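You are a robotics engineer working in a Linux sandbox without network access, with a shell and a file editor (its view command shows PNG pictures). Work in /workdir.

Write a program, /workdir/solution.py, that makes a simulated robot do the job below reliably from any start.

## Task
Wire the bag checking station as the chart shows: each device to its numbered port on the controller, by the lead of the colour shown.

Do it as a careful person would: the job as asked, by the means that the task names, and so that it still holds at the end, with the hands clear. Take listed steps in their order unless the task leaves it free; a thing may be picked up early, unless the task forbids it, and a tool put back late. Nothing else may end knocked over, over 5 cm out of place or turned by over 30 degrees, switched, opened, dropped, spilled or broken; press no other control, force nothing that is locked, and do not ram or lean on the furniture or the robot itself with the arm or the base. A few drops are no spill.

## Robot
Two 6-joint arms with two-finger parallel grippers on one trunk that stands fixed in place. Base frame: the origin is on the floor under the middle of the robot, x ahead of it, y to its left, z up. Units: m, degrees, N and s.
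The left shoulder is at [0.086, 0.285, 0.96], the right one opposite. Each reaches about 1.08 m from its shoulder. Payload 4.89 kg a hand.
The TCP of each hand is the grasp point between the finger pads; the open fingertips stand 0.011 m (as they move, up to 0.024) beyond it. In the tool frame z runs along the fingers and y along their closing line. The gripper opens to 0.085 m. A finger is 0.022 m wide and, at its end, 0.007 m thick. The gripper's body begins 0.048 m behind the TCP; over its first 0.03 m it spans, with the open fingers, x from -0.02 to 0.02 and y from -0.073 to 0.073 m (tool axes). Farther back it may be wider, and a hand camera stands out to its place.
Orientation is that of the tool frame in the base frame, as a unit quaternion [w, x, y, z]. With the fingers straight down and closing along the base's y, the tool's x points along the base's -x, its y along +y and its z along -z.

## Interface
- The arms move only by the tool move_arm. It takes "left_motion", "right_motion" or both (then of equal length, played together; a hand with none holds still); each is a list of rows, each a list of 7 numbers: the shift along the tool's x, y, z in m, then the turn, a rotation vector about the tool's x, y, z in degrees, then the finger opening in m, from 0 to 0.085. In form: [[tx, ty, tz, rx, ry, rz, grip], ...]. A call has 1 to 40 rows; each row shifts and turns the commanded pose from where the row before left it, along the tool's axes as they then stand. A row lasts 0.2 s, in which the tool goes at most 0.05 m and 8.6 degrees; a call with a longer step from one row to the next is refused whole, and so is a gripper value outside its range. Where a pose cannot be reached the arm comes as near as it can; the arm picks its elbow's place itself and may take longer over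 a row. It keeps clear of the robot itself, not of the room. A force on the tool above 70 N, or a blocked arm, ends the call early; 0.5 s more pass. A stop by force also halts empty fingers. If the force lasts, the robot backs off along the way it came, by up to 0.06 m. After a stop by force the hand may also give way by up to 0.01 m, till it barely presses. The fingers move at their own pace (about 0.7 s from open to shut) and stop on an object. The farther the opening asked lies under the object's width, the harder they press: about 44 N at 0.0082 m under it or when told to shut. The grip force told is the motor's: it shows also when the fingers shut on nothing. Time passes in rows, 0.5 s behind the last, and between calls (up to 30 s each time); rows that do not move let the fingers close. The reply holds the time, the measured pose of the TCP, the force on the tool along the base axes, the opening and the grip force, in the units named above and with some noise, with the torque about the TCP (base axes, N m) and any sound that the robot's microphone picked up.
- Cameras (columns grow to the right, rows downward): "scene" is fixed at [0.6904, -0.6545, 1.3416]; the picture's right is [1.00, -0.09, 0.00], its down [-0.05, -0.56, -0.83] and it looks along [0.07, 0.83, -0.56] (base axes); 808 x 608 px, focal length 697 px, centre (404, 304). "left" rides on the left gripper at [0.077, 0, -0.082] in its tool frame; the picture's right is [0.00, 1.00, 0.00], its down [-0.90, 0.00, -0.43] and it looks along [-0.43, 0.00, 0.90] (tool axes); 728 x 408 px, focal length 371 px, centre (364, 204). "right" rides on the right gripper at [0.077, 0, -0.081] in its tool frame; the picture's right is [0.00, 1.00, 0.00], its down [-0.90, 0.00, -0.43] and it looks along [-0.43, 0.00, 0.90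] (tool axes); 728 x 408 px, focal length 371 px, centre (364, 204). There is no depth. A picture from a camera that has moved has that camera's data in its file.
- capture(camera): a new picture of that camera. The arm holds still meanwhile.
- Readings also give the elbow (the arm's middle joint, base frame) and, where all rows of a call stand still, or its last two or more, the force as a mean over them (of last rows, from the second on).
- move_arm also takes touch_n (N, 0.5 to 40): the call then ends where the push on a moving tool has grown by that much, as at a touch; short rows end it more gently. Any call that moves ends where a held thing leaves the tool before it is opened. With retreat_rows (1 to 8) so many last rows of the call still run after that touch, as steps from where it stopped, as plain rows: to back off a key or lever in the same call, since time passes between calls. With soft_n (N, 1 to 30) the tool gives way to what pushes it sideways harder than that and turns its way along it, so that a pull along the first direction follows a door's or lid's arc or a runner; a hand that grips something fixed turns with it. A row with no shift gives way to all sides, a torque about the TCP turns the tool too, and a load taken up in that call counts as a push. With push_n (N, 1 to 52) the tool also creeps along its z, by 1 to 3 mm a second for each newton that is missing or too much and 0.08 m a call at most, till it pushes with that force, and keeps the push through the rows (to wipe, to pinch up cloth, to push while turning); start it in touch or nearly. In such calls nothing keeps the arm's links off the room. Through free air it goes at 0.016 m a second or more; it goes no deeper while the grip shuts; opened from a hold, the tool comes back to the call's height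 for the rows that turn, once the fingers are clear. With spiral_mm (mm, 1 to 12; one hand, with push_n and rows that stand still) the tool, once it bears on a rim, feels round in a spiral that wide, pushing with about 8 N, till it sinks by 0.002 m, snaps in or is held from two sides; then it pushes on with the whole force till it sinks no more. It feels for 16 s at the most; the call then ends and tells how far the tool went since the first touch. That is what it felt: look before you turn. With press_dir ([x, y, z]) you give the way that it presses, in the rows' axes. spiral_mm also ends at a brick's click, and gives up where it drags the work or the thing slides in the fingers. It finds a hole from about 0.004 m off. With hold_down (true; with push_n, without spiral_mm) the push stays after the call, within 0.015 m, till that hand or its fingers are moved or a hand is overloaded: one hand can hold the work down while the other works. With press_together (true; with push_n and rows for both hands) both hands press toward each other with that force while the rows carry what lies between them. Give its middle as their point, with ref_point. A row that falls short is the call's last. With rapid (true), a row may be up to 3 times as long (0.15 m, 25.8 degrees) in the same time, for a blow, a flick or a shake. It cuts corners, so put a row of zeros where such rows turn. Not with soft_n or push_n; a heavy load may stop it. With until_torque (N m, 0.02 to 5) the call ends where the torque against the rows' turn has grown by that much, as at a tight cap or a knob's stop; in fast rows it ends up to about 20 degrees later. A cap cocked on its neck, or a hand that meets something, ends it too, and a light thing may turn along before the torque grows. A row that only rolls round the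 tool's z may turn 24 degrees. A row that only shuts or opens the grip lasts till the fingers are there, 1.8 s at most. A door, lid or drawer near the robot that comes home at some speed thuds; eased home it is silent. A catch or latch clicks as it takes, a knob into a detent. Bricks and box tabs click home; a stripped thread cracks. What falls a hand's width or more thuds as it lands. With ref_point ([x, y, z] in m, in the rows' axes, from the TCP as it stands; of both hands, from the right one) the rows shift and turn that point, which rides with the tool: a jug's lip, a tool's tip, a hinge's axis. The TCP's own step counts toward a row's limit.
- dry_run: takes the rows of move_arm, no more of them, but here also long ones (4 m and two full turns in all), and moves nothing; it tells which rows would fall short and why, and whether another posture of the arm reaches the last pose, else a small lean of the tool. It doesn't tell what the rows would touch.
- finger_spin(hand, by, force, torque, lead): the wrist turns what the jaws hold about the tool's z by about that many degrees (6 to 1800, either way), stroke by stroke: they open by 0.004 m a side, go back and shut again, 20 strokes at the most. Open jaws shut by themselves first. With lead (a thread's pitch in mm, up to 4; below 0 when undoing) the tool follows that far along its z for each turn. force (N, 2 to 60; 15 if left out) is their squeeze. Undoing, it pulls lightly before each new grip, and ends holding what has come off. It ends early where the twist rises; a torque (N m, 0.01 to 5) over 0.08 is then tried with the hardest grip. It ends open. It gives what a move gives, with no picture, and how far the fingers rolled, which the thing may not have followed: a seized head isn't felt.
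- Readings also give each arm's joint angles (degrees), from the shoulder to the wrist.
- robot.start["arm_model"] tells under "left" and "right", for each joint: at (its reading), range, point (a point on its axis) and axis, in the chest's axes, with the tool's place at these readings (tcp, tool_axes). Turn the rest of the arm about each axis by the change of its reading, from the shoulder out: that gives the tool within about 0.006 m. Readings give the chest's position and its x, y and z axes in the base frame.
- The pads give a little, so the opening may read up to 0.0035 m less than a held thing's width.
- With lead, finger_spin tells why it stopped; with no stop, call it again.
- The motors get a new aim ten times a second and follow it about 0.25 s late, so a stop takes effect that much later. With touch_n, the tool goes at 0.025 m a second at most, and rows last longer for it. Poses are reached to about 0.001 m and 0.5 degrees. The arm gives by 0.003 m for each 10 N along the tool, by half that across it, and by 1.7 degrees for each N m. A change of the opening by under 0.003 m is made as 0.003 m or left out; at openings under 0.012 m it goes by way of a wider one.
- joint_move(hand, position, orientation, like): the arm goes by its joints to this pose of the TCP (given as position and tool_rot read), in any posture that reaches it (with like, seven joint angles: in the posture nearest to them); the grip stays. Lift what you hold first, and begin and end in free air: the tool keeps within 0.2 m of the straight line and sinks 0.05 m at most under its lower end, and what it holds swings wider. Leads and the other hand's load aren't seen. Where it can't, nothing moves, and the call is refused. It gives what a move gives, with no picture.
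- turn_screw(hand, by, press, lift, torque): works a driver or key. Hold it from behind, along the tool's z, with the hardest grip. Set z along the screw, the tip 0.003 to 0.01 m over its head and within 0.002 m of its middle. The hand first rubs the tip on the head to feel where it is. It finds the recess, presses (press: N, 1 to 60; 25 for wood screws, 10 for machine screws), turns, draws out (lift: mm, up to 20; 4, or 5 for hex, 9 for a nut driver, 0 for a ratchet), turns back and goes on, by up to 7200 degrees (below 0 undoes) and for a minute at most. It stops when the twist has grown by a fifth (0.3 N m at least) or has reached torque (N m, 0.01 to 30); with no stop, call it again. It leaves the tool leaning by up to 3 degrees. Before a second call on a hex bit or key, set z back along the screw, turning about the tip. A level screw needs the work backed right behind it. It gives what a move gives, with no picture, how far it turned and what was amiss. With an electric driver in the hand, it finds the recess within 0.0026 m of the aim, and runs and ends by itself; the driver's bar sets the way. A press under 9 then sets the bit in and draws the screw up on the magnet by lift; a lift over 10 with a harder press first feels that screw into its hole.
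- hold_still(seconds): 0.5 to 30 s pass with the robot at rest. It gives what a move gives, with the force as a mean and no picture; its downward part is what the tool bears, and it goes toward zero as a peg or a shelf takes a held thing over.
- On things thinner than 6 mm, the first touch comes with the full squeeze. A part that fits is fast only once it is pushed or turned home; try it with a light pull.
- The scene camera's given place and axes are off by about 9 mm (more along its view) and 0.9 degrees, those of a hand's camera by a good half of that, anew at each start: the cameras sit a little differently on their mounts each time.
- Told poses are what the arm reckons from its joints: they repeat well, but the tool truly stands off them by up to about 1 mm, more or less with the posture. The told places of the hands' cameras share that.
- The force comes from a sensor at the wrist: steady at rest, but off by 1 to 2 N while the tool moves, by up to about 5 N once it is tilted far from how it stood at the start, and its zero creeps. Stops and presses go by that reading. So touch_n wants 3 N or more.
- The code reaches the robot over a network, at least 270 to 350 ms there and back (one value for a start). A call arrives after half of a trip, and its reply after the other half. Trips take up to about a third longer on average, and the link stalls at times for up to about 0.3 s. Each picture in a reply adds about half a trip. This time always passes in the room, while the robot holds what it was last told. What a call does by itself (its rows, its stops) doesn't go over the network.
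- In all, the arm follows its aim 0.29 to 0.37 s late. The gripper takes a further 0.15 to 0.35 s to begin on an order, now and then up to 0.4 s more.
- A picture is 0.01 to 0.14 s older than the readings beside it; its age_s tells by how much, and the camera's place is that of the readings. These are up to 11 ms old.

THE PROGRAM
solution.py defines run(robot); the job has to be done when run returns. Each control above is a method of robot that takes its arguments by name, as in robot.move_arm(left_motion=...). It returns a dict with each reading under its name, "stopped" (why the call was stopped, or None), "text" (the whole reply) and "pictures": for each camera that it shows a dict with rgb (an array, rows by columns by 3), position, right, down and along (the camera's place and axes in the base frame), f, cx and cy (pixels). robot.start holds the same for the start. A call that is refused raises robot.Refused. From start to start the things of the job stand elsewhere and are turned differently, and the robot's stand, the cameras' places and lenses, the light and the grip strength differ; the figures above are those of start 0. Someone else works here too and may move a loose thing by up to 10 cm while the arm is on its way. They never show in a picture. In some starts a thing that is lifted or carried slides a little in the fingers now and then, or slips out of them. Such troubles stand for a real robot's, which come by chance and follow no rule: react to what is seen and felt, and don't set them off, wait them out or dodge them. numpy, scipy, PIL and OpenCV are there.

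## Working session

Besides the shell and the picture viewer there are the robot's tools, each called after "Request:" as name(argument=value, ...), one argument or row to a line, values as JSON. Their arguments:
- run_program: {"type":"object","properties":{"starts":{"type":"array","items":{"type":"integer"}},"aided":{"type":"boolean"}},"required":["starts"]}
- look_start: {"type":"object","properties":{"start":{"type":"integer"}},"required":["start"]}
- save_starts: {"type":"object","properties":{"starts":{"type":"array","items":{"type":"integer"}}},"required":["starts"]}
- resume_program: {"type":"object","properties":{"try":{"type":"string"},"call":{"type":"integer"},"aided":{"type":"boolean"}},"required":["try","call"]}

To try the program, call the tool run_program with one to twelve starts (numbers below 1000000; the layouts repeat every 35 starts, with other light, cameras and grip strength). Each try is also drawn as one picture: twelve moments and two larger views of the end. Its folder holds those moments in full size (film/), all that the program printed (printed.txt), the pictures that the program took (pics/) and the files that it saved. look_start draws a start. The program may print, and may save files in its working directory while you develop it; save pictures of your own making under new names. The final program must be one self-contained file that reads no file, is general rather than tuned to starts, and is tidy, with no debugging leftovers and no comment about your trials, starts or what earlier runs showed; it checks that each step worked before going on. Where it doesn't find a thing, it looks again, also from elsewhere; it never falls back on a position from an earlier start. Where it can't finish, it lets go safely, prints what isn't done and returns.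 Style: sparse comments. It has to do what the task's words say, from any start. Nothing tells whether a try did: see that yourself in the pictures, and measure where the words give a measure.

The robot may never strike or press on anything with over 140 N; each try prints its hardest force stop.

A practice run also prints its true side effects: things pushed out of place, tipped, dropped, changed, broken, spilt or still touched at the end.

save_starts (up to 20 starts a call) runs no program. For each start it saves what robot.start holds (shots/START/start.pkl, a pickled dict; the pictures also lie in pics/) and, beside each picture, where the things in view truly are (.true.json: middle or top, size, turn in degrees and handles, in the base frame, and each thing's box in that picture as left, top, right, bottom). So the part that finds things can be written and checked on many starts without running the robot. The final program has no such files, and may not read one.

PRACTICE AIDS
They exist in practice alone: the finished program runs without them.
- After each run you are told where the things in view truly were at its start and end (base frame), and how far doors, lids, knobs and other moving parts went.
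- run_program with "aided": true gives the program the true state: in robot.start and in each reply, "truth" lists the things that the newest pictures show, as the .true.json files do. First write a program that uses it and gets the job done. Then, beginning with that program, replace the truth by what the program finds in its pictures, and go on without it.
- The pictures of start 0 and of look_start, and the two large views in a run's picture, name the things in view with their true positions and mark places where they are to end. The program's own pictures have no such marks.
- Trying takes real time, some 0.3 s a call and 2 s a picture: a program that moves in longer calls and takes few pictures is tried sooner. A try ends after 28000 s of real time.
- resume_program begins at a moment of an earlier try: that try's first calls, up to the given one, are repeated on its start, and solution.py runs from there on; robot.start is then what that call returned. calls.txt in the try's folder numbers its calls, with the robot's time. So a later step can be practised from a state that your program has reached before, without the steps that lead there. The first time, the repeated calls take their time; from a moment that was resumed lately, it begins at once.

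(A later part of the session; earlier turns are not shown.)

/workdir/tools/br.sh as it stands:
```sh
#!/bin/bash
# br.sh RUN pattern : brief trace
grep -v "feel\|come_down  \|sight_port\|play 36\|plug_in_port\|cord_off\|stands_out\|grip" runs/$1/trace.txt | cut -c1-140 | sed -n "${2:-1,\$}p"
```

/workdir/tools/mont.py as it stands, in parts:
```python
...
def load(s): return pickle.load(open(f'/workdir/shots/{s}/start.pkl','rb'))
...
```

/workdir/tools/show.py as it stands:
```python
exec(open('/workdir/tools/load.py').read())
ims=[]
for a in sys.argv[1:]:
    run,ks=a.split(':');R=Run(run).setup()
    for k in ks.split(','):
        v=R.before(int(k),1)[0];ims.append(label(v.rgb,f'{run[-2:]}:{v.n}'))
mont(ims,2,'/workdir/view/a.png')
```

Request:
run_program(
  starts=[280,284,285,286,287,288,289,290,291,292,293,294],
)

```text
start 280: the program ran to its end; ended at 671 s after 313 calls; force stops 0; side effects: none; picture: runs/052_start280/film.png
truly, at the start (base frame, m): blue lead middle [0.76, 0.264, 0.743]; blue plug middle [0.68, 0.153, 0.747], turned 154.0 degrees; blue plug middle [0.723, 0.132, 0.747], turned 154.0 degrees; yellow lead middle [0.667, -0.148, 0.743]; yellow plug middle [0.681, 0.017, 0.747], turned -11.0 degrees; yellow plug middle [0.696, 0.01, 0.747], turned -3.0 degrees; red lead middle [0.846, 0.398, 0.743]; red plug middle [0.8, 0.25, 0.747], turned 155.0 degrees; red plug middle [0.843, 0.23, 0.747], turned 155.0 degrees; green lead middle [0.743, -0.09, 0.744]; green plug middle [0.823, 0.031, 0.747], turned -38.0 degrees; green plug middle [0.842, -0.011, 0.747], turned -34.0 degrees
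truly, at the end (base frame, m): blue lead middle [0.781, 0.276, 0.756]; blue plug middle [0.872, 0.185, 0.777], turned -90.0 degrees; blue plug middle [0.872, 0.315, 0.778], turned -90.0 degrees; yellow lead middle [0.741, -0.053, 0.754]; yellow plug middle [0.87, 0.135, 0.778], turned -89.0 degrees; yellow plug middle [0.87, -0.235, 0.778], turned -90.0 degrees; red lead middle [0.793, 0.27, 0.762]; red plug middle [0.87, 0.085, 0.779], turned -91.0 degrees; red plug middle [0.87, 0.455, 0.778], turned -89.0 degrees; green lead middle [0.742, -0.023, 0.758]; green plug middle [0.872, 0.035, 0.778], turned -90.0 degrees; green plug middle [0.872, -0.095, 0.778], turned -90.0 degrees
red lead: a pose was not reached
red lead: a pose was not reached

start 284: the program ran to its end; ended at 634 s after 291 calls; force stops 0; side effects: none; picture: runs/052_start284/film.png
truly, at the start (base frame, m): blue lead middle [0.703, 0.305, 0.743]; blue plug middle [0.668, 0.173, 0.747], turned 175.0 degrees; blue plug middle [0.715, 0.169, 0.747], turned 175.0 degrees; yellow lead middle [0.591, -0.116, 0.717]; yellow plug middle [0.634, 0.038, 0.747], turned 154.0 degrees; yellow plug middle [0.677, 0.013, 0.747], turned -33.0 degrees; red lead middle [0.823, 0.284, 0.743]; red plug middle [0.777, 0.126, 0.747], turned 172.0 degrees; red plug middle [0.824, 0.119, 0.747], turned 172.0 degrees; green lead middle [0.813, -0.136, 0.743]; green plug middle [0.778, -0.003, 0.747], turned 5.0 degrees; green plug middle [0.826, 0.001, 0.747], turned 5.0 degrees
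truly, at the end (base frame, m): blue lead middle [0.741, 0.251, 0.759]; blue plug middle [0.872, 0.185, 0.778], turned -90.0 degrees; blue plug middle [0.872, 0.315, 0.778], turned -90.0 degrees; yellow lead middle [0.739, -0.047, 0.762]; yellow plug middle [0.871, 0.135, 0.778], turned 24.0 degrees; yellow plug middle [0.87, -0.235, 0.779], turned -90.0 degrees; red lead middle [0.785, 0.3, 0.76]; red plug middle [0.87, 0.086, 0.778], turned -92.0 degrees; red plug middle [0.871, 0.455, 0.778], turned -90.0 degrees; green lead middle [0.743, -0.045, 0.761]; green plug middle [0.872, 0.035, 0.778], turned -90.0 degrees; green plug middle [0.872, -0.095, 0.778], turned -90.0 degrees; cracked wheel middle [0.771, -0.64, 0.824], turned -90.0 degrees

start 285: the program ran to its end; ended at 628 s after 298 calls; force stops 0; side effects: none; picture: runs/052_start285/film.png
truly, at the start (base frame, m): blue lead middle [0.706, 0.308, 0.743]; blue plug middle [0.688, 0.172, 0.747], turned -178.0 degrees; blue plug middle [0.736, 0.174, 0.747], turned -178.0 degrees; yellow lead middle [0.682, -0.139, 0.743]; yellow plug middle [0.653, 0.024, 0.747], turned 2.0 degrees; yellow plug middle [0.701, 0.025, 0.747], turned 2.0 degrees; red lead middle [0.813, 0.29, 0.743]; red plug middle [0.797, 0.126, 0.747], turned -177.0 degrees; red plug middle [0.845, 0.128, 0.747], turned -177.0 degrees; green lead middle [0.79, -0.09, 0.743]; green plug middle [0.816, 0.044, 0.747], turned -21.0 degrees; green plug middle [0.861, 0.027, 0.747], turned -21.0 degrees
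truly, at the end (base frame, m): blue lead middle [0.741, 0.26, 0.759]; blue plug middle [0.872, 0.185, 0.778], turned -91.0 degrees; blue plug middle [0.871, 0.315, 0.778], turned -90.0 degrees; yellow lead middle [0.74, -0.048, 0.754]; yellow plug middle [0.87, 0.135, 0.779], turned -90.0 degrees; yellow plug middle [0.871, -0.235, 0.778], turned -90.0 degrees; red lead middle [0.741, 0.266, 0.756]; red plug middle [0.87, 0.085, 0.778], turned -89.0 degrees; red plug middle [0.87, 0.455, 0.778], turned -90.0 degrees; green lead middle [0.796, -0.108, 0.765]; green plug middle [0.872, 0.035, 0.778], turned -89.0 degrees; green plug middle [0.871, -0.096, 0.778], turned -87.0 degrees; cracked wheel middle [0.771, -0.64, 0.824], turned -90.0 degrees
red lead: the fingers came down on something

start 286: the program ran to its end; ended at 727 s after 315 calls; force stops 0; side effects: none; picture: runs/052_start286/film.png
truly, at the start (base frame, m): blue lead middle [0.776, 0.292, 0.743]; blue plug middle [0.696, 0.18, 0.747], turned 154.0 degrees; blue plug middle [0.739, 0.159, 0.747], turned 154.0 degrees; yellow lead middle [0.598, -0.078, 0.731]; yellow plug middle [0.656, 0.075, 0.747], turned -33.0 degrees; yellow plug middle [0.698, 0.049, 0.747], turned -32.0 degrees; red lead middle [0.86, 0.343, 0.743]; red plug middle [0.827, 0.202, 0.747], turned 144.0 degrees; red plug middle [0.866, 0.174, 0.747], turned 145.0 degrees; green lead middle [0.849, -0.176, 0.743]; green plug middle [0.816, -0.045, 0.747], turned 6.0 degrees; green plug middle [0.864, -0.039, 0.747], turned 6.0 degrees
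truly, at the end (base frame, m): blue lead middle [0.752, 0.266, 0.758]; blue plug middle [0.872, 0.185, 0.778], turned -90.0 degrees; blue plug middle [0.872, 0.314, 0.778], turned -87.0 degrees; yellow lead middle [0.739, -0.052, 0.76]; yellow plug middle [0.87, 0.135, 0.779], turned -88.0 degrees; yellow plug middle [0.87, -0.235, 0.778], turned -90.0 degrees; red lead middle [0.778, 0.272, 0.762]; red plug middle [0.871, 0.455, 0.778], turned -89.0 degrees; red plug middle [0.87, 0.086, 0.778], turned -92.0 degrees; green lead middle [0.741, -0.027, 0.758]; green plug middle [0.871, 0.035, 0.778], turned -89.0 degrees; green plug middle [0.871, -0.095, 0.778], turned -90.0 degrees
red lead: the fingers came down on something

start 287: the program ran to its end; ended at 556 s after 258 calls; force stops 0; side effects: none; picture: runs/052_start287/film.png
truly, at the start (base frame, m): blue lead middle [0.629, 0.309, 0.743]; blue plug middle [0.695, 0.189, 0.747], turned -141.0 degrees; blue plug middle [0.732, 0.219, 0.747], turned -141.0 degrees; yellow lead middle [0.65, -0.157, 0.743]; yellow plug middle [0.656, 0.008, 0.747], turned -11.0 degrees; yellow plug middle [0.703, -0.001, 0.747], turned -11.0 degrees; red lead middle [0.786, 0.415, 0.743]; red plug middle [0.783, 0.25, 0.747], turned -173.0 degrees; red plug middle [0.831, 0.256, 0.747], turned -173.0 degrees; green lead middle [0.809, -0.153, 0.743]; green plug middle [0.754, -0.028, 0.747], turned 14.0 degrees; green plug middle [0.801, -0.017, 0.747], turned 14.0 degrees
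truly, at the end (base frame, m): blue lead middle [0.741, 0.261, 0.76]; blue plug middle [0.872, 0.185, 0.778], turned -90.0 degrees; blue plug middle [0.872, 0.315, 0.778], turned -90.0 degrees; yellow lead middle [0.74, -0.049, 0.756]; yellow plug middle [0.87, 0.135, 0.778], turned -89.0 degrees; yellow plug middle [0.871, -0.235, 0.778], turned -90.0 degrees; red lead middle [0.739, 0.266, 0.757]; red plug middle [0.871, 0.086, 0.778], turned -92.0 degrees; red plug middle [0.871, 0.455, 0.778], turned -89.0 degrees; green lead middle [0.742, -0.042, 0.758]; green plug middle [0.872, 0.035, 0.778], turned -90.0 degrees; green plug middle [0.871, -0.095, 0.778], turned -90.0 degrees

start 288: the program ran to its end; ended at 735 s after 318 calls; force stops 0; side effects: none; picture: runs/052_start288/film.png
truly, at the start (base frame, m): blue lead middle [0.76, 0.204, 0.743]; blue plug middle [0.673, 0.098, 0.747], turned 150.0 degrees; blue plug middle [0.715, 0.074, 0.747], turned 150.0 degrees; yellow lead middle [0.62, -0.153, 0.741]; yellow plug middle [0.679, 0.001, 0.747], turned -30.0 degrees; yellow plug middle [0.721, -0.023, 0.747], turned -30.0 degrees; red lead middle [0.833, 0.346, 0.743]; red plug middle [0.771, 0.202, 0.747], turned 154.0 degrees; red plug middle [0.814, 0.181, 0.747], turned 154.0 degrees; green lead middle [0.844, -0.176, 0.743]; green plug middle [0.786, -0.059, 0.747], turned 27.0 degrees; green plug middle [0.828, -0.037, 0.747], turned 27.0 degrees
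truly, at the end (base frame, m): blue lead middle [0.758, 0.286, 0.758]; blue plug middle [0.872, 0.185, 0.778], turned -91.0 degrees; blue plug middle [0.872, 0.315, 0.778], turned -90.0 degrees; yellow lead middle [0.739, -0.05, 0.756]; yellow plug middle [0.87, 0.135, 0.778], turned -89.0 degrees; yellow plug middle [0.871, -0.235, 0.778], turned -90.0 degrees; red lead middle [0.778, 0.286, 0.766]; red plug middle [0.87, 0.454, 0.778], turned -88.0 degrees; red plug middle [0.871, 0.085, 0.778], turned -91.0 degrees; green lead middle [0.742, -0.028, 0.757]; green plug middle [0.872, 0.035, 0.778], turned -90.0 degrees; green plug middle [0.872, -0.095, 0.778], turned -90.0 degrees; cracked wheel middle [0.771, -0.64, 0.824], turned -90.0 degrees
green lead: a pose was not reached
green lead: a pose was not reached

start 289: the program ran to its end; ended at 633 s after 294 calls; force stops 0; side effects: none; picture: runs/052_start289/film.png
truly, at the start (base frame, m): blue lead middle [0.682, 0.39, 0.743]; blue plug middle [0.691, 0.253, 0.747], turned -166.0 degrees; blue plug middle [0.738, 0.265, 0.747], turned -166.0 degrees; yellow lead middle [0.663, -0.071, 0.743]; yellow plug middle [0.637, 0.092, 0.747], turned 1.0 degrees; yellow plug middle [0.685, 0.093, 0.747], turned 1.0 degrees; red lead middle [0.827, 0.35, 0.743]; red plug middle [0.808, 0.186, 0.747], turned -178.0 degrees; red plug middle [0.856, 0.187, 0.747], turned -178.0 degrees; green lead middle [0.832, -0.139, 0.743]; green plug middle [0.764, -0.023, 0.747], turned 24.0 degrees; green plug middle [0.808, -0.003, 0.747], turned 24.0 degrees
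truly, at the end (base frame, m): blue lead middle [0.742, 0.243, 0.757]; blue plug middle [0.872, 0.185, 0.778], turned -90.0 degrees; blue plug middle [0.872, 0.315, 0.777], turned -90.0 degrees; yellow lead middle [0.739, -0.051, 0.758]; yellow plug middle [0.87, 0.135, 0.778], turned -89.0 degrees; yellow plug middle [0.871, -0.235, 0.778], turned -90.0 degrees; red lead middle [0.738, 0.272, 0.758]; red plug middle [0.87, 0.085, 0.779], turned -91.0 degrees; red plug middle [0.87, 0.455, 0.778], turned -89.0 degrees; green lead middle [0.742, -0.033, 0.758]; green plug middle [0.872, 0.035, 0.778], turned -90.0 degrees; green plug middle [0.872, -0.095, 0.778], turned -90.0 degrees

start 290: the program ran to its end; ended at 682 s after 308 calls; force stops 0; side effects: none; picture: runs/052_start290/film.png
truly, at the start (base frame, m): blue lead middle [0.629, 0.313, 0.743]; blue plug middle [0.686, 0.188, 0.747], turned -145.0 degrees; blue plug middle [0.725, 0.216, 0.747], turned -145.0 degrees; yellow lead middle [0.758, -0.085, 0.743]; yellow plug middle [0.676, 0.057, 0.747], turned 23.0 degrees; yellow plug middle [0.719, 0.076, 0.747], turned 15.0 degrees; red lead middle [0.838, 0.34, 0.743]; red plug middle [0.812, 0.185, 0.747], turned 165.0 degrees; red plug middle [0.858, 0.172, 0.747], turned 165.0 degrees; green lead middle [0.805, -0.083, 0.745]; green plug middle [0.773, 0.049, 0.747], turned 3.0 degrees; green plug middle [0.815, 0.053, 0.747], turned 4.0 degrees
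truly, at the end (base frame, m): blue lead middle [0.742, 0.257, 0.759]; blue plug middle [0.872, 0.185, 0.778], turned -90.0 degrees; blue plug middle [0.872, 0.315, 0.778], turned -90.0 degrees; yellow lead middle [0.742, -0.048, 0.759]; yellow plug middle [0.87, 0.135, 0.779], turned -90.0 degrees; yellow plug middle [0.87, -0.235, 0.778], turned -91.0 degrees; red lead middle [0.741, 0.262, 0.757]; red plug middle [0.871, 0.085, 0.778], turned -90.0 degrees; red plug middle [0.871, 0.455, 0.778], turned -89.0 degrees; green lead middle [0.741, -0.031, 0.758]; green plug middle [0.872, 0.034, 0.778], turned -88.0 degrees; green plug middle [0.872, -0.095, 0.778], turned -90.0 degrees

start 291: the program ran to its end; ended at 739 s after 335 calls; force stops 0; side effects: none; picture: runs/052_start291/film.png
truly, at the start (base frame, m): blue lead middle [0.635, 0.366, 0.743]; blue plug middle [0.65, 0.229, 0.747], turned -164.0 degrees; blue plug middle [0.696, 0.243, 0.747], turned -164.0 degrees; yellow lead middle [0.762, -0.134, 0.743]; yellow plug middle [0.668, 0.002, 0.747], turned 26.0 degrees; yellow plug middle [0.712, 0.023, 0.747], turned 26.0 degrees; red lead middle [0.734, 0.373, 0.743]; red plug middle [0.759, 0.21, 0.747], turned -163.0 degrees; red plug middle [0.805, 0.224, 0.747], turned -163.0 degrees; green lead middle [0.836, -0.055, 0.743]; green plug middle [0.786, 0.073, 0.747], turned 11.0 degrees; green plug middle [0.833, 0.082, 0.747], turned 11.0 degrees
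truly, at the end (base frame, m): blue lead middle [0.742, 0.263, 0.759]; blue plug middle [0.872, 0.185, 0.778], turned -90.0 degrees; blue plug middle [0.872, 0.315, 0.778], turned -90.0 degrees; yellow lead middle [0.745, -0.047, 0.757]; yellow plug middle [0.87, 0.134, 0.777], turned -87.0 degrees; yellow plug middle [0.87, -0.235, 0.778], turned -91.0 degrees; red lead middle [0.739, 0.267, 0.756]; red plug middle [0.87, 0.086, 0.778], turned -93.0 degrees; red plug middle [0.87, 0.455, 0.778], turned -89.0 degrees; green lead middle [0.742, -0.037, 0.758]; green plug middle [0.872, 0.034, 0.778], turned -88.0 degrees; green plug middle [0.872, -0.095, 0.778], turned -90.0 degrees
blue lead: the fingers came down on something
blue lead: a move was stopped: stopped in row 2 (left hand): the held thing left the tool; the commanded pose is now the measured one

start 292: the program ran to its end; ended at 544 s after 246 calls; force stops 0; side effects: none; picture: runs/052_start292/film.png
truly, at the start (base frame, m): blue lead middle [0.659, 0.264, 0.743]; blue plug middle [0.633, 0.13, 0.747], turned 179.0 degrees; blue plug middle [0.681, 0.129, 0.747], turned 179.0 degrees; yellow lead middle [0.641, -0.188, 0.743]; yellow plug middle [0.651, -0.023, 0.747], turned -12.0 degrees; yellow plug middle [0.698, -0.033, 0.747], turned -12.0 degrees; red lead middle [0.814, 0.323, 0.743]; red plug middle [0.759, 0.167, 0.747], turned 169.0 degrees; red plug middle [0.806, 0.158, 0.747], turned 169.0 degrees; green lead middle [0.834, -0.054, 0.743]; green plug middle [0.777, 0.069, 0.747], turned 18.0 degrees; green plug middle [0.822, 0.084, 0.747], turned 18.0 degrees
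truly, at the end (base frame, m): blue lead middle [0.741, 0.253, 0.76]; blue plug middle [0.872, 0.185, 0.778], turned -90.0 degrees; blue plug middle [0.872, 0.315, 0.778], turned -90.0 degrees; yellow lead middle [0.739, -0.048, 0.756]; yellow plug middle [0.871, 0.135, 0.778], turned -90.0 degrees; yellow plug middle [0.87, -0.234, 0.778], turned -93.0 degrees; red lead middle [0.742, 0.268, 0.755]; red plug middle [0.871, 0.085, 0.778], turned -90.0 degrees; red plug middle [0.871, 0.455, 0.778], turned -89.0 degrees; green lead middle [0.826, -0.123, 0.778]; green plug middle [0.872, 0.033, 0.778], turned -83.0 degrees; green plug middle [0.872, -0.097, 0.778], turned -84.0 degrees

start 293: the program ran to its end; ended at 627 s after 279 calls; force stops 0; side effects: none; picture: runs/052_start293/film.png
truly, at the start (base frame, m): blue lead middle [0.658, 0.264, 0.743]; blue plug middle [0.635, 0.129, 0.747], turned -180.0 degrees; blue plug middle [0.683, 0.13, 0.747], turned -180.0 degrees; yellow lead middle [0.673, -0.158, 0.743]; yellow plug middle [0.652, 0.006, 0.747], turned -1.0 degrees; yellow plug middle [0.7, 0.005, 0.747], turned -1.0 degrees; red lead middle [0.822, 0.386, 0.743]; red plug middle [0.811, 0.221, 0.747], turned -175.0 degrees; red plug middle [0.859, 0.225, 0.747], turned -175.0 degrees; green lead middle [0.859, -0.097, 0.743]; green plug middle [0.818, 0.019, 0.747], turned 31.0 degrees; green plug middle [0.859, 0.043, 0.747], turned 31.0 degrees
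truly, at the end (base frame, m): blue lead middle [0.741, 0.253, 0.761]; blue plug middle [0.872, 0.185, 0.778], turned -90.0 degrees; blue plug middle [0.872, 0.315, 0.778], turned -90.0 degrees; yellow lead middle [0.746, -0.049, 0.755]; yellow plug middle [0.871, 0.135, 0.778], turned -90.0 degrees; yellow plug middle [0.871, -0.235, 0.778], turned -90.0 degrees; red lead middle [0.741, 0.27, 0.755]; red plug middle [0.871, 0.085, 0.778], turned -90.0 degrees; red plug middle [0.871, 0.455, 0.778], turned -90.0 degrees; green lead middle [0.748, -0.054, 0.757]; green plug middle [0.872, 0.035, 0.778], turned -89.0 degrees; green plug middle [0.872, -0.095, 0.778], turned -90.0 degrees

start 294: the program ran to its end; ended at 1440 s after 680 calls; force stops 0; side effects: none; picture: runs/052_start294/film.png
truly, at the start (base frame, m): blue lead middle [0.74, 0.445, 0.743]; blue plug middle [0.661, 0.334, 0.747], turned 155.0 degrees; blue plug middle [0.704, 0.313, 0.747], turned 155.0 degrees; yellow lead middle [0.772, -0.046, 0.743]; yellow plug middle [0.68, 0.094, 0.747], turned 28.0 degrees; yellow plug middle [0.712, 0.102, 0.747], turned 25.0 degrees; red lead middle [0.83, 0.463, 0.743]; red plug middle [0.763, 0.312, 0.747], turned 164.0 degrees; red plug middle [0.81, 0.299, 0.747], turned 164.0 degrees; green lead middle [0.826, -0.031, 0.744]; green plug middle [0.818, 0.105, 0.747], turned -2.0 degrees; green plug middle [0.861, 0.102, 0.747], turned -7.0 degrees
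truly, at the end (base frame, m): blue lead middle [0.784, 0.384, 0.76]; blue plug middle [0.872, 0.285, 0.778], turned -91.0 degrees; blue plug middle [0.872, 0.414, 0.778], turned -88.0 degrees; yellow lead middle [0.759, 0.06, 0.763]; yellow plug middle [0.87, 0.234, 0.778], turned -87.0 degrees; yellow plug middle [0.87, -0.134, 0.778], turned -92.0 degrees; red lead middle [0.785, 0.397, 0.764]; red plug middle [0.871, 0.185, 0.778], turned 90.0 degrees; red plug middle [0.871, 0.555, 0.778], turned -90.0 degrees; green lead middle [0.758, 0.07, 0.78]; green plug middle [0.872, 0.135, 0.778], turned -90.0 degrees; green plug middle [0.872, 0.005, 0.778], turned 89.0 degrees; cracked wheel middle [0.771, -0.54, 0.824], turned -90.0 degrees
green lead: the plug does not lie flat
green lead: the cord is no longer where it was
green lead: the plug does not lie flat
green lead: the plug does not lie flat
green lead: the cord is no longer where it was
green lead: the plug does not lie flat
green lead: the plug does not lie flat
green lead: the plug does not lie flat
green lead: the plug does not lie flat
green lead: the plug does not lie flat
green lead: the plug does not lie flat
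green lead: the plug does not lie flat
```

```bash
cd /workdir; for s in 280 288; do echo == $s; grep -B6 -A3 "not reached" runs/052_start$s/trace.txt | grep -v "plan_grasp" | cut -c1-170; done; echo == 294; tools/br.sh 052_start294 | grep -v "plan_grasp\|look_again" | grep -n "" | sed -n '1,200p' | grep -i "green\|g(\|!!" | cut -c1-150 | head -90
```

```text
== 280
106   best  -> L(G(0.846,0.235 h62 t45 w0.023 c112) swing42 draw0 -> r(0.7985,0.1845,0.7468 h-76 p0 r0 f0.00)) 
108   look_again  -> r(0.8432,0.2273,0.7464 h-115 p1 r-0 f0.99) 
110   feel  -> False [0.8385 0.2173 0.7667] F[0.0, -0.3, -0.6]
110   come_down  -> False 
111   grip left 0.0000 -> None (0.014, 29.9)
113   grip left 0.0260 -> None (0.0255, 0.0)
116   !! lift a pose was not reached
119 STEP red
122   !! step a pose was not reached
122 STEP red
128   find_plugs  -> r(0.7893,0.1890,0.7468 h-98 p2 r0 f0.96) r(0.8086,0.2480,0.7468 h-110 p2 r-0 f0.66) 
== 288
236   best  -> L(G(0.830,-0.037 h-62 t15 w0.025 c38) swing-46 draw0 -> g(0.8013,0.0061,0.7464 h72 p0 r0 f0.00)) 
238   look_again  -> g(0.8306,-0.0400,0.7465 h117 p0 r-0 f0.93) 
240   feel  -> False [ 0.8261 -0.0321  0.7671] F[0.5, -0.8, 0.7]
240   come_down  -> False 
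241   grip right 0.0000 -> None (0.016, 27.0)
243   grip right 0.0280 -> None (0.028, 0.1)
246   !! lift a pose was not reached
249 STEP green
252   !! step a pose was not reached
252 STEP green
258   find_plugs  -> g(0.7733,-0.0174,0.7464 h91 p1 r-1 f0.96) g(0.8026,0.0052,0.7464 h95 p2 r-3 f0.95) 
== 294
7: 43   find_plugs  -> g(0.8594,0.1007,0.7467 h83 p1 r-5 f0.93) g(0.8165,0.1037,0.7467 h89 p2 r-5 f0.93) 
8: 43   best  -> D(s0.230 G(0.813,-0.131 h-16 t0 w0.016 c0) swing-30 draw0.07 -> g(0.8132,0.0481,0.7467 h49 p0 r0 f0.00)) 
9: 43   order  -> yellow red blue green 
20: 91   best  -> L(G(0.810,0.299 h74 t0 w0.023 c12) swing-7 draw0 -> r(0.7649,0.2386,0.7465 h-113 p0 r0 f0.00)) 
37:179 STEP green
38:186   find_plugs  -> g(0.8693,0.1964,0.7468 h76 p-2 r0 f0.60) g(0.8403,0.2306,0.7467 h65 p-4 r-6 f0.33) 
39:186   best  -> D(s0.150 G(0.816,0.034 h58 t0 w0.016 c0) swing-15 draw0.12 -> g(0.8036,0.0959,0.7468 h57 p0 r0 f0.00)) 
40:194 STEP green
41:200   find_plugs  -> g(0.8036,0.1019,0.7467 h78 p4 r-3 f0.66) g(0.8154,0.0824,0.7468 h47 p-6 r-5 f0.46) 
42:200   best  -> D(s0.020 G(0.792,0.047 h75 t0 w0.016 c0) swing-60 draw0.12 -> g(0.6955,0.0884,0.7468 h-12 p0 r0 f0.00)) 
43:208 STEP green
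44:214   find_plugs  -> g(0.6797,0.1482,0.7468 h65 p4 r1 f0.87) g(0.7052,0.1197,0.7510 h31 p1 r-23 f0.75) 
45:214   best  -> L(G(0.717,0.127 h31 t15 w0.025 c203) swing20 draw0 -> g(0.7352,0.1197,0.7510 h51 p0 r0 f0.00)) 
46:222 STEP green
47:228   find_plugs  -> g(0.6826,0.1370,0.7468 h74 p5 r-3 f0.88) g(0.7375,0.1199,0.7516 h47 p-5 r-15 f0.72) 
48:228   best  -> D(s0.080 G(0.706,0.037 h-62 t0 w0.016 c0) swing45 draw0.07 -> g(0.7661,0.0560,0.7516 h104 p0 r0 f0.00)) 
49:236 STEP green
50:242   find_plugs  -> g(0.7732,0.0720,0.7500 h60 p1 r10 f0.90) g(0.7201,0.0729,0.7469 h75 p3 r-9 f0.87) 
51:242 CONNECT green right g(0.7732,0.0720,0.7500 h60 p1 r10 f0.90) P(0.0055,0.7769)
52:247   !! pick the plug does not lie flat
53:249 STEP green
54:255   find_plugs  -> g(0.7193,0.0732,0.7468 h75 p2 r-10 f0.86) g(0.7751,0.0725,0.7469 h56 p0 r11 f0.84) 
55:255   best  -> D(s0.160 G(0.810,-0.069 h-58 t0 w0.016 c0) swing-15 draw0.03 -> g(0.7746,0.0425,0.7469 h89 p0 r0 f0.00)) 
56:258 STEP green
57:264   find_plugs  -> g(0.7740,0.0724,0.7501 h56 p-1 r11 f0.90) g(0.7193,0.0733,0.7469 h75 p3 r-10 f0.86) 
58:264   best  -> D(s0.060 G(0.741,0.000 h-54 t0 w0.016 c0) swing15 draw0.03 -> g(0.7690,0.0428,0.7501 h75 p0 r0 f0.00)) 
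59:272 STEP green
60:278   find_plugs  -> g(0.7268,0.0623,0.7467 h79 p4 r-5 f0.95) g(0.7801,0.0398,0.7469 h53 p1 r6 f0.78) 
61:278   best  -> L(G(0.784,0.045 h53 t15 w0.025 c35) swing-32 draw0 -> g(0.8251,0.0398,0.7469 h21 p0 r0 f0.00)) 
62:286 STEP green
63:292   find_plugs  -> g(0.7175,0.0614,0.7512 h84 p9 r7 f0.96) g(0.8250,0.0405,0.7467 h29 p0 r-4 f0.83) 
64:292 CONNECT green right g(0.8250,0.0405,0.7467 h29 p0 r-4 f0.83) P(0.0055,0.7769)
65:298   !! pick the plug does not lie flat
66:315 STEP green
67:322   find_plugs  -> g(0.7176,0.0613,0.7509 h82 p3 r7 f0.95) g(0.8250,0.0403,0.7467 h30 p0 r-6 f0.83) 
68:322   best  -> D(s0.020 G(0.788,0.018 h25 t0 w0.016 c0) swing-45 draw0.03 -> g(0.7959,0.0478,0.7467 h-14 p0 r0 f0.00)) 
69:330 STEP green
70:336   find_plugs  -> g(0.7572,0.0676,0.7498 h61 p1 r5 f0.94) g(0.7143,0.0667,0.7550 h78 p7 r5 f0.38) 
71:336 CONNECT green right g(0.7572,0.0676,0.7498 h61 p1 r5 f0.94) P(0.0055,0.7769)
72:341   !! pick the plug does not lie flat
73:343 STEP green
74:349   find_plugs  -> g(0.7574,0.0667,0.7498 h61 p1 r4 f0.93) g(0.7129,0.0670,0.7509 h77 p2 r-15 f0.54) 
75:349   best  -> D(s0.180 G(0.814,-0.092 h-61 t0 w0.016 c0) swing-15 draw0.03 -> g(0.7598,0.0368,0.7498 h95 p0 r0 f0.00)) 
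76:352 STEP green
77:358   find_plugs  -> g(0.7586,0.0668,0.7469 h60 p-0 r6 f0.90) g(0.7127,0.0673,0.7511 h77 p3 r-8 f0.53) 
78:358   best  -> D(s0.040 G(0.725,0.011 h68 t0 w0.016 c0) swing-90 draw0.12 -> g(0.6559,0.1288,0.7469 h-30 p0 r0 f0.00)) 
79:366 STEP green
80:372   find_plugs  -> g(0.6089,0.1820,0.7468 h38 p2 r12 f0.93) g(0.6862,0.1762,0.7468 h11 p3 r-4 f0.89) 
81:372 CONNECT green left g(0.6089,0.1820,0.7468 h38 p2 r12 f0.93) P(0.1343,0.7766)
82:379   !! pick the plug does not lie flat
83:381 STEP green
84:388   find_plugs  -> g(0.6103,0.1809,0.7467 h39 p1 r11 f0.94) g(0.6876,0.1781,0.7469 h13 p4 r-2 f0.89) 
85:388   best  -> L(G(0.610,0.181 h39 t0 w0.025 c6) swing19 draw0 -> g(0.6703,0.2409,0.7467 h57 p0 r0 f0.00)) 
86:396 STEP green
87:402   find_plugs  -> g(0.6873,0.1887,0.7468 h7 p3 r-5 f0.91) g(0.6697,0.2245,0.7468 h39 p-2 r11 f0.86) 
88:402   best  -> L(G(0.695,0.190 h7 t0 w0.025 c17) swing29 draw0 -> g(0.7173,0.2037,0.7468 h37 p0 r0 f0.00)) 
89:412 STEP green
90:418   find_plugs  -> g(0.7149,0.2057,0.7468 h28 p-3 r-4 f0.91) g(0.6661,0.2094,0.7467 h38 p-1 r11 f0.87) 
91:418 CONNECT green right g(0.7149,0.2057,0.7468 h28 p-3 r-4 f0.91) P(0.0055,0.7769)
92:426   fit_held  -> g(0.8425,0.0055,0.7737 h0 p0 r0 f0.99) 
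94:437 STEP green
95:443   find_plugs  -> g(0.7505,0.1268,0.7467 h14 p3 r10 f0.71) 
96:443 CONNECT green left g(0.7505,0.1268,0.7467 h14 p3 r10 f0.71) P(0.1343,0.7766)
97:450   !! pick the plug does not lie flat
98:452 STEP green
99:459   find_plugs  -> g(0.7514,0.1265,0.7468 h15 p-2 r1 f0.73) 
100:459   best  -> D(s0.020 G(0.710,0.116 h8 t0 w0.016 c0) swing0 draw0.03 -> g(0.7222,0.1194,0.7468 h15 p0 r0 f0.00)) 
101:467 STEP green
102:473   find_plugs  -> g(0.7289,0.1189,0.7468 h12 p1 r0 f0.84) 
103:473 CONNECT green left g(0.7289,0.1189,0.7468 h12 p1 r0 f0.84) P(0.1343,0.7766)
104:480   !! pick the plug does not lie flat
105:482 STEP green
106:489   find_plugs  -> g(0.7298,0.1191,0.7467 h15 p1 r-0 f0.79) 
107:489   best  -> D(s0.020 G(0.687,0.109 h9 t0 w0.016 c0) swing0 draw0.03 -> g(0.7006,0.1123,0.7467 h15 p0 r0 f0.00)) 
108:497 STEP green
109:503   find_plugs  -> g(0.7181,0.1215,0.7468 h18 p0 r-1 f0.84) 
110:503 CONNECT green left g(0.7181,0.1215,0.7468 h18 p0 r-1 f0.84) P(0.1343,0.7766)
111:510   !! pick the plug does not lie flat
112:512 STEP green
113:519   find_plugs  -> g(0.7197,0.1218,0.7468 h20 p-2 r-0 f0.84) 
114:519   best  -> D(s0.040 G(0.659,0.104 h21 t0 w0.016 c0) swing0 draw0.03 -> g(0.6910,0.1132,0.7468 h19 p0 r0 f0.00)) 
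115:527 STEP green
116:533   find_plugs  -> g(0.7102,0.1388,0.7467 h34 p3 r3 f0.71) 
117:533 CONNECT green left g(0.7102,0.1388,0.7467 h34 p3 r3 f0.71) P(0.1343,0.7766)
118:540   !! pick the plug does not lie flat
119:542 STEP green
120:549   find_plugs  -> g(0.7120,0.1392,0.7467 h35 p-1 r-1 f0.73) 
121:549   best  -> D(s0.120 G(0.694,0.055 h-50 t0 w0.016 c0) swing-15 draw0.03 -> g(0.6985,0.1124,0.7467 h55 p0 r0 f0.00)) 
122:557 STEP green
123:563   find_plugs  -> g(0.6102,0.1366,0.7468 h65 p1 r-14 f0.94) 
```

```bash
cd /workdir && cat > /tmp/c.py <<'EOF'
import pickle,sys,numpy as np
L=pickle.load(open(f'/workdir/runs/{sys.argv[1]}/log.pkl','rb'));h=sys.argv[2]
for i in range(int(sys.argv[3]),int(sys.argv[4])):
    n,kw,r=L[i]
    if n!='move_arm': print(i,n);continue
    rows=kw.get(h+'_motion') or []
    t=r['text'];k=t.find('short');
    print(i,len(rows),r[h+'_position'],r[h+'_joint angles'],r['stopped'],'|',t[:260].replace('\n',' ') if ('short' in t or 'reach' in t) else '')
EOF
python /tmp/c.py 052_start280 left 106 126; python /tmp/c.py 052_start288 right 236 256; grep -n "grip.*0.0000" runs/052_start294/trace.txt | sed -n '8,60p' | awk '{print $2,$4,$8,$9}' | tr '\n' ';'
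```

```text
106 capture
107 15 [0.8243, 0.1921, 0.7985] [19.1, 57.5, 0.0, 68.9, 134.4, 134.4, 78.9] None | 
108 capture
109 1 [0.8303, 0.2034, 0.7823] [18.2, 58.9, 0.0, 69.2, 137.6, 134.1, 76.8] None | 
110 8 [0.8385, 0.2173, 0.7667] [17.0, 60.6, 0.0, 68.7, 139.9, 133.9, 75.2] None | 
111 2 [0.8385, 0.2173, 0.7667] [17.0, 60.6, 0.0, 68.7, 139.9, 133.9, 75.2] None | 
112 10 [0.8022, 0.1726, 0.7667] [19.1, 73.7, 0.0, 30.1, 75.0, 126.2, 132.7] None | 
113 2 [0.8022, 0.1725, 0.7667] [19.2, 73.7, 0.0, 30.2, 75.0, 126.6, 133.1] None | 
114 5 [0.8094, 0.1395, 0.8498] [21.0, 81.4, 0.0, 1.7, 53.8, 125.6, 134.7] None | t: 237.3 left_position: [0.8094, 0.1395, 0.8498] left_tool_rot: [-0.239, 0.728, -0.569, -0.298] left_wrist_force: [-0.4, 0.0, -1.2] left_ft_torque: [0.1, 0.01, -0.08] left_gripper_width: 0.0255 left_gripper_force: 0.0 left_joint angles: [21.0, 81.4, 0.0, 1.7, 
115 2 [0.8081, 0.1405, 0.8692] [21.0, 79.8, 0.0, 2.1, 53.0, 125.5, 134.6] None | t: 238.5 left_position: [0.8081, 0.1405, 0.8692] left_tool_rot: [-0.238, 0.73, -0.568, -0.295] left_wrist_force: [-0.3, 0.0, -1.5] left_ft_torque: [0.13, 0.04, -0.08] left_gripper_width: 0.0255 left_gripper_force: 0.0 left_joint angles: [21.0, 79.8, 0.0, 2.1, 
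116 2 [0.8068, 0.1411, 0.879] [21.0, 79.3, 0.0, 1.7, 52.2, 125.6, 134.6] None | t: 239.6 left_position: [0.8068, 0.1411, 0.879] left_tool_rot: [-0.239, 0.73, -0.569, -0.295] left_wrist_force: [-0.3, 0.1, -1.0] left_ft_torque: [0.06, 0.0, -0.07] left_gripper_width: 0.0255 left_gripper_force: 0.0 left_joint angles: [21.0, 79.3, 0.0, 1.7, 52
117 3 [0.8065, 0.139, 0.8823] [21.1, 79.0, 0.0, 2.1, 52.3, 125.7, 134.3] None | t: 240.8 left_position: [0.8065, 0.139, 0.8823] left_tool_rot: [-0.24, 0.727, -0.572, -0.294] left_wrist_force: [-0.5, 0.1, -0.9] left_ft_torque: [0.06, -0.01, -0.09] left_gripper_width: 0.0255 left_gripper_force: 0.1 left_joint angles: [21.1, 79.0, 0.0, 2.1, 
118 2 [0.8054, 0.137, 0.8838] [21.3, 79.2, 0.0, 1.2, 51.8, 125.7, 134.3] None | t: 241.9 left_position: [0.8054, 0.137, 0.8838] left_tool_rot: [-0.24, 0.727, -0.572, -0.293] left_wrist_force: [-0.3, 0.7, -0.8] left_ft_torque: [0.0, 0.01, -0.05] left_gripper_width: 0.0255 left_gripper_force: 0.1 left_joint angles: [21.3, 79.2, 0.0, 1.2, 51
119 2 [0.8051, 0.1362, 0.8848] [21.4, 79.2, 0.0, 1.1, 51.6, 125.6, 134.4] None | t: 243.0 left_position: [0.8051, 0.1362, 0.8848] left_tool_rot: [-0.24, 0.727, -0.572, -0.293] left_wrist_force: [-0.3, 0.2, -1.4] left_ft_torque: [0.09, 0.02, -0.07] left_gripper_width: 0.0255 left_gripper_force: 0.0 left_joint angles: [21.4, 79.2, 0.0, 1.1, 
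120 3 [0.8046, 0.1339, 0.8881] [21.5, 78.4, 0.0, 2.2, 52.3, 125.4, 134.5] None | t: 244.2 left_position: [0.8046, 0.1339, 0.8881] left_tool_rot: [-0.241, 0.729, -0.572, -0.289] left_wrist_force: [-0.3, 0.0, -1.1] left_ft_torque: [0.08, 0.02, -0.06] left_gripper_width: 0.0255 left_gripper_force: 0.1 left_joint angles: [21.5, 78.4, 0.0, 2.2,
121 2 [0.8045, 0.1326, 0.8898] [21.6, 78.7, 0.0, 1.3, 51.9, 125.4, 134.4] None | t: 245.4 left_position: [0.8045, 0.1326, 0.8898] left_tool_rot: [-0.24, 0.729, -0.573, -0.288] left_wrist_force: [0.0, 0.0, -1.4] left_ft_torque: [0.11, 0.05, -0.03] left_gripper_width: 0.0255 left_gripper_force: 0.1 left_joint angles: [21.6, 78.7, 0.0, 1.3, 5
122 2 [0.8039, 0.1308, 0.8917] [21.7, 78.7, 0.0, 1.1, 51.8, 125.4, 134.5] None | t: 246.6 left_position: [0.8039, 0.1308, 0.8917] left_tool_rot: [-0.241, 0.729, -0.573, -0.287] left_wrist_force: [-0.1, 0.4, -1.3] left_ft_torque: [0.07, 0.04, -0.05] left_gripper_width: 0.0255 left_gripper_force: 0.1 left_joint angles: [21.7, 78.7, 0.0, 1.1,
123 15 [0.7362, 0.2031, 0.9308] [7.4, 29.8, 0.0, 86.8, 125.6, 91.3, 7.0] None | 
124 capture
125 5 [0.7254, 0.3035, 1.0685] [-1.5, 28.6, 0.0, 63.0, 84.0, 90.0, -1.3] None | 
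236 capture
237 13 [0.8225, -0.0216, 0.81] [22.8, 62.4, 0.0, 44.8, 108.7, 104.9, 84.9] None | 
238 capture
239 1 [0.8242, -0.0273, 0.7882] [22.3, 63.6, 0.0, 45.7, 110.5, 104.6, 84.4] None | 
240 8 [0.8261, -0.0321, 0.7671] [22.0, 64.8, 0.0, 46.4, 112.6, 104.6, 84.0] None | 
241 2 [0.8262, -0.0322, 0.7674] [22.0, 64.8, 0.0, 46.4, 112.6, 104.6, 84.0] None | 
242 12 [0.8022, 0.0143, 0.7684] [24.4, 74.7, 0.0, 23.0, 87.7, 100.9, 133.6] None | 
243 2 [0.8023, 0.0143, 0.7674] [24.4, 74.7, 0.0, 23.1, 87.8, 100.9, 133.6] None | 
244 5 [0.8051, 0.0251, 0.8474] [25.0, 79.3, 0.0, 1.9, 71.5, 100.8, 134.0] None | t: 576.2 left_position: [0.5496, 0.3991, 1.0208] left_tool_rot: [0.001, 0.0, 1.0, 0.0] left_wrist_force: [0.6, -0.6, 0.5] left_ft_torque: [0.09, 0.07, 0.0] left_gripper_width: 0.028 left_gripper_force: 0.1 left_joint angles: [-13.5, -0.2, 0.0, 108.4, 108.3, 90
245 2 [0.8036, 0.0246, 0.8569] [25.0, 79.0, 0.0, 1.1, 70.4, 100.7, 134.0] None | t: 577.5 left_position: [0.5496, 0.3991, 1.0207] left_tool_rot: [0.001, 0.0, 1.0, 0.0] left_wrist_force: [0.4, -0.6, 0.5] left_ft_torque: [0.11, 0.05, 0.0] left_gripper_width: 0.028 left_gripper_force: 0.0 left_joint angles: [-13.4, -0.2, 0.0, 108.4, 108.3, 90
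246 2 [0.803, 0.0238, 0.866] [25.0, 78.4, 0.0, 1.1, 70.0, 100.7, 134.0] None | t: 578.8 left_position: [0.5496, 0.3991, 1.0208] left_tool_rot: [0.001, 0.0, 1.0, 0.0] left_wrist_force: [0.3, -0.7, 0.5] left_ft_torque: [0.12, 0.04, 0.0] left_gripper_width: 0.028 left_gripper_force: 0.0 left_joint angles: [-13.4, -0.2, 0.0, 108.4, 108.3, 90
247 3 [0.8023, 0.0251, 0.8734] [24.9, 77.8, 0.0, 1.3, 69.8, 100.4, 133.9] None | t: 580.0 left_position: [0.5496, 0.3991, 1.0208] left_tool_rot: [0.001, 0.0, 1.0, 0.0] left_wrist_force: [0.5, -0.7, 0.7] left_ft_torque: [0.11, 0.06, 0.0] left_gripper_width: 0.028 left_gripper_force: 0.0 left_joint angles: [-13.4, -0.2, 0.0, 108.4, 108.3, 90
248 2 [0.8017, 0.0263, 0.8778] [25.1, 76.2, 0.0, 4.1, 71.3, 100.7, 134.1] None | t: 581.5 left_position: [0.5496, 0.3991, 1.0207] left_tool_rot: [0.001, 0.0, 1.0, 0.0] left_wrist_force: [0.5, -0.5, 0.5] left_ft_torque: [0.08, 0.07, -0.01] left_gripper_width: 0.028 left_gripper_force: 0.1 left_joint angles: [-13.4, -0.2, 0.0, 108.4, 108.3, 
249 1 [0.8015, 0.0262, 0.882] [25.1, 76.6, 0.0, 2.6, 70.4, 100.6, 134.1] None | t: 582.7 left_position: [0.5496, 0.3991, 1.0207] left_tool_rot: [0.001, 0.0, 1.0, 0.0] left_wrist_force: [0.6, -0.8, 0.5] left_ft_torque: [0.14, 0.07, 0.0] left_gripper_width: 0.028 left_gripper_force: 0.0 left_joint angles: [-13.4, -0.2, 0.0, 108.4, 108.3, 90
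250 3 [0.8001, 0.0271, 0.8905] [25.2, 76.7, 0.0, 1.1, 69.2, 100.6, 134.2] None | t: 584.0 left_position: [0.5496, 0.3991, 1.0208] left_tool_rot: [0.001, 0.0, 1.0, 0.0] left_wrist_force: [0.5, -0.5, 0.6] left_ft_torque: [0.09, 0.06, -0.01] left_gripper_width: 0.028 left_gripper_force: 0.0 left_joint angles: [-13.4, -0.2, 0.0, 108.4, 108.3, 
251 2 [0.7997, 0.0278, 0.8948] [25.3, 76.4, 0.0, 1.1, 69.1, 100.6, 134.2] None | t: 585.2 left_position: [0.5496, 0.3991, 1.0208] left_tool_rot: [0.001, 0.0, 1.0, 0.0] left_wrist_force: [0.1, -0.5, 0.7] left_ft_torque: [0.09, 0.01, 0.0] left_gripper_width: 0.028 left_gripper_force: 0.1 left_joint angles: [-13.4, -0.2, 0.0, 108.4, 108.3, 90
252 1 [0.7991, 0.0281, 0.8991] [25.3, 76.1, 0.0, 1.1, 69.0, 100.6, 134.2] None | t: 586.5 left_position: [0.5496, 0.3991, 1.0208] left_tool_rot: [0.001, 0.0, 1.0, 0.0] left_wrist_force: [0.5, -0.7, 0.6] left_ft_torque: [0.12, 0.07, 0.0] left_gripper_width: 0.028 left_gripper_force: 0.1 left_joint angles: [-13.4, -0.2, 0.0, 108.4, 108.3, 90
253 15 [0.737, 0.017, 0.9291] [24.4, 42.9, 0.0, 64.5, 115.6, 93.8, 24.1] None | 
254 capture
255 5 [0.7253, -0.0833, 1.0693] [15.7, 39.9, 0.0, 44.9, 77.5, 87.6, 15.6] None | 
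grip 0.0000 22.9) ;grip 0.0000 22.3) ;grip 0.0000 22.8) ;grip 0.0000 23.0) ;grip 0.0000 22.6) ;grip 0.0000 22.8) ;grip 0.0000 22.4) ;grip 0.0000 22.8) ;grip 0.0000 22.8) ;grip 0.0000 22.9) ;grip 0.0000 22.9) ;grip 0.0000 23.0) ;grip 0.0000 22.4) ;grip 0.0000 22.3) ;grip 0.0000 23.1) ;grip 0.0000 22.5) ;grip 0.0000 23.1) ;grip 0.0000 22.7) ;grip 0.0000 22.6) ;grip 0.0000 22.7) ;grip 0.0000 23.4) ;grip 0.0000 23.1) ;grip 0.0000 22.8) ;grip 0.0000 22.3) ;grip 0.0000 22.7) ;grip 0.0000 23.1) ;grip 0.0000 22.7) ;grip 0.0000 23.0) ;
```

```bash
cd /workdir && tools/br.sh 052_start294 | grep -v "plan_grasp\|look_again" | sed -n '123,175p' | cut -c1-150; for r in 043 045 047; do echo == $r; grep -A24 "def tip_over" runs/${r}_start201/solution.py | head -30; done 2>/dev/null | head -90
```

```text
563   find_plugs  -> g(0.6102,0.1366,0.7468 h65 p1 r-14 f0.94) 
563 CONNECT green left g(0.6102,0.1366,0.7468 h65 p1 r-14 f0.94) P(0.1343,0.7766)
570   !! pick the plug does not lie flat
590 STEP green
596   find_plugs  -> g(0.6109,0.1375,0.7468 h62 p-1 r-12 f0.95) 
596   best  -> L(G(0.611,0.137 h62 t0 w0.025 c10) swing-4 draw0 -> g(0.6709,0.1525,0.7468 h59 p0 r0 f0.00)) 
604 STEP green
610   find_plugs  -> g(0.6680,0.1515,0.7468 h40 p1 r-14 f0.91) 
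610 CONNECT green left g(0.6680,0.1515,0.7468 h40 p1 r-14 f0.91) P(0.1343,0.7766)
617   !! pick the plug does not lie flat
619 STEP green
626   find_plugs  -> g(0.6686,0.1506,0.7468 h39 p1 r-15 f0.93) 
626   best  -> D(s0.020 G(0.633,0.124 h35 t0 w0.016 c0) swing45 draw0.03 -> g(0.6644,0.1209,0.7468 h84 p0 r0 f0.00)) 
634 STEP green
640   find_plugs  -> g(0.6919,0.0835,0.7468 h7 p5 r7 f0.94) 
640 CONNECT green left g(0.6919,0.0835,0.7468 h7 p5 r7 f0.94) P(0.1343,0.7766)
649   fit_held  -> g(0.8432,0.1319,0.7750 h-1 p0 r0 f0.98) 
680 END t 1439.5 cpu 66.7
== 043
    def tip_over(self, hand, plug):
        """Frees the plug just above the table so that its cord can untwist it; later times it is leaned as well."""
        place, axes = self.arms.pose(hand)
        lean = Rotation.from_rotvec(next(self.leans) * toward(plug.heading), degrees=True).as_matrix()
        self.guarded(hand, [(place + 0.018 * UP, axes), (plug.place + 0.018 * UP + lean @ (place - plug.place), lean @ axes)], touch_n=9)
        self.arms.grip(hand, plug.model.width + 0.014)

    def holds(self, hand, plug):
        return -0.003 < self.arms.width(hand) - plug.model.width < 0.0015

    def carry(self, hand, plug, held, port):
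        bench, (place, axes) = self.benches[hand], self.arms.pose(hand)
        ahead = tool_axes(bench.front.heading, TILT)
        standoff = bench.seat(port, plug.colour).place - bench.front.inward * (plug.model.tip + 0.018) - ahead @ held
        way = [(place + 0.02 * UP, axes),
               (bench.at(bench.front.along(place), max(bench.front.gap(place), 0.1), 0.1), axes),
               (bench.at(bench.front.along(standoff), 0.09, 0.1), ahead), (standoff, ahead)]
        self.guarded(hand, way, within=0.003, touch_n=9)
        if not self.holds(hand, plug):
            raise Trouble("the plug slipped out of the fingers")

    def aim(self, hand, plug, held, port):
        """Sets the held plug level and square before its port; gives its middle and its tip in tool axes."""
        front, view, (place, axes) = self.benches[hand].front, self.arms.look(hand), self.arms.pose(hand)
        seen = fit_held(view, plug, held)
== 045
== 047
```

```bash
cd /workdir && python tools/show.py 052_start294:186,242,445,505,535,563 && sed -n 1,60p src/30_plug.py
```

```text
# ---------------------------------------------------------------- plugs

def ring(x, radius):
    angles = np.arange(16) * np.pi / 8
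    return np.c_[np.full(16, x), radius * np.cos(angles), radius * np.sin(angles)]


def rounded_box(half, radius):
    steps = np.vstack([np.eye(3), np.sqrt(0.5) * (1 - np.eye(3))]) * radius
    return np.vstack([(np.array(half) - radius + steps) * signs for signs in box_corners(*[(-1, 1)] * 3)])


class Model:
    """A plug about the middle of its body, x toward its tip."""

    def __init__(self, shape, length, width, height, tip):
        self.length, self.width, self.height, self.tip = length, width, height, tip
        half = length / 2
        self.boot = np.vstack([ring(-half, 0.0036), ring(-half - 0.011, 0.0026), ring(-half - 0.016, 0.0026)])
        if shape == "square":
            self.body = rounded_box((half, width / 2, height / 2), 0.0012)
            self.metal = box_corners((half, half + tip), (-0.006, 0.006), (-0.004, 0.004))
        else:
            self.body = np.vstack([ring(half, width / 2), ring(-half + 0.001, width / 2), ring(-half, width / 2 - 0.001)])
            self.metal = np.vstack([ring(half, 0.0028), ring(half + tip, 0.002)])


MODELS = {"square": Model("square", 0.028, 0.016, 0.014, 0.012), "round": Model("round", 0.028, 0.014, 0.014, 0.009)}


@dataclass(eq=False)
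class Plug:
    """pose holds the body's middle, then heading, pitch (tip up) and roll."""
    colour: str
    shape: str
    pose: np.ndarray
    fit: float = 0.0

    @property
    def model(self):
        return MODELS[self.shape]

    @property
    def place(self):
        return self.pose[:3]

    @property
    def heading(self):
        return self.pose[3]

    def points(self, local, pose=None):
        pose = self.pose if pose is None else pose
        axes = Rotation.from_euler("ZYX", pose[3:] * [1, -1, 1], degrees=True).as_matrix()
        return pose[:3] + np.asarray(local) @ axes.T

    def turned_round(self):
        return replace(self, pose=np.r_[self.place, wrap(self.heading + 180), -self.pose[4:]])

    def tip(self):
```

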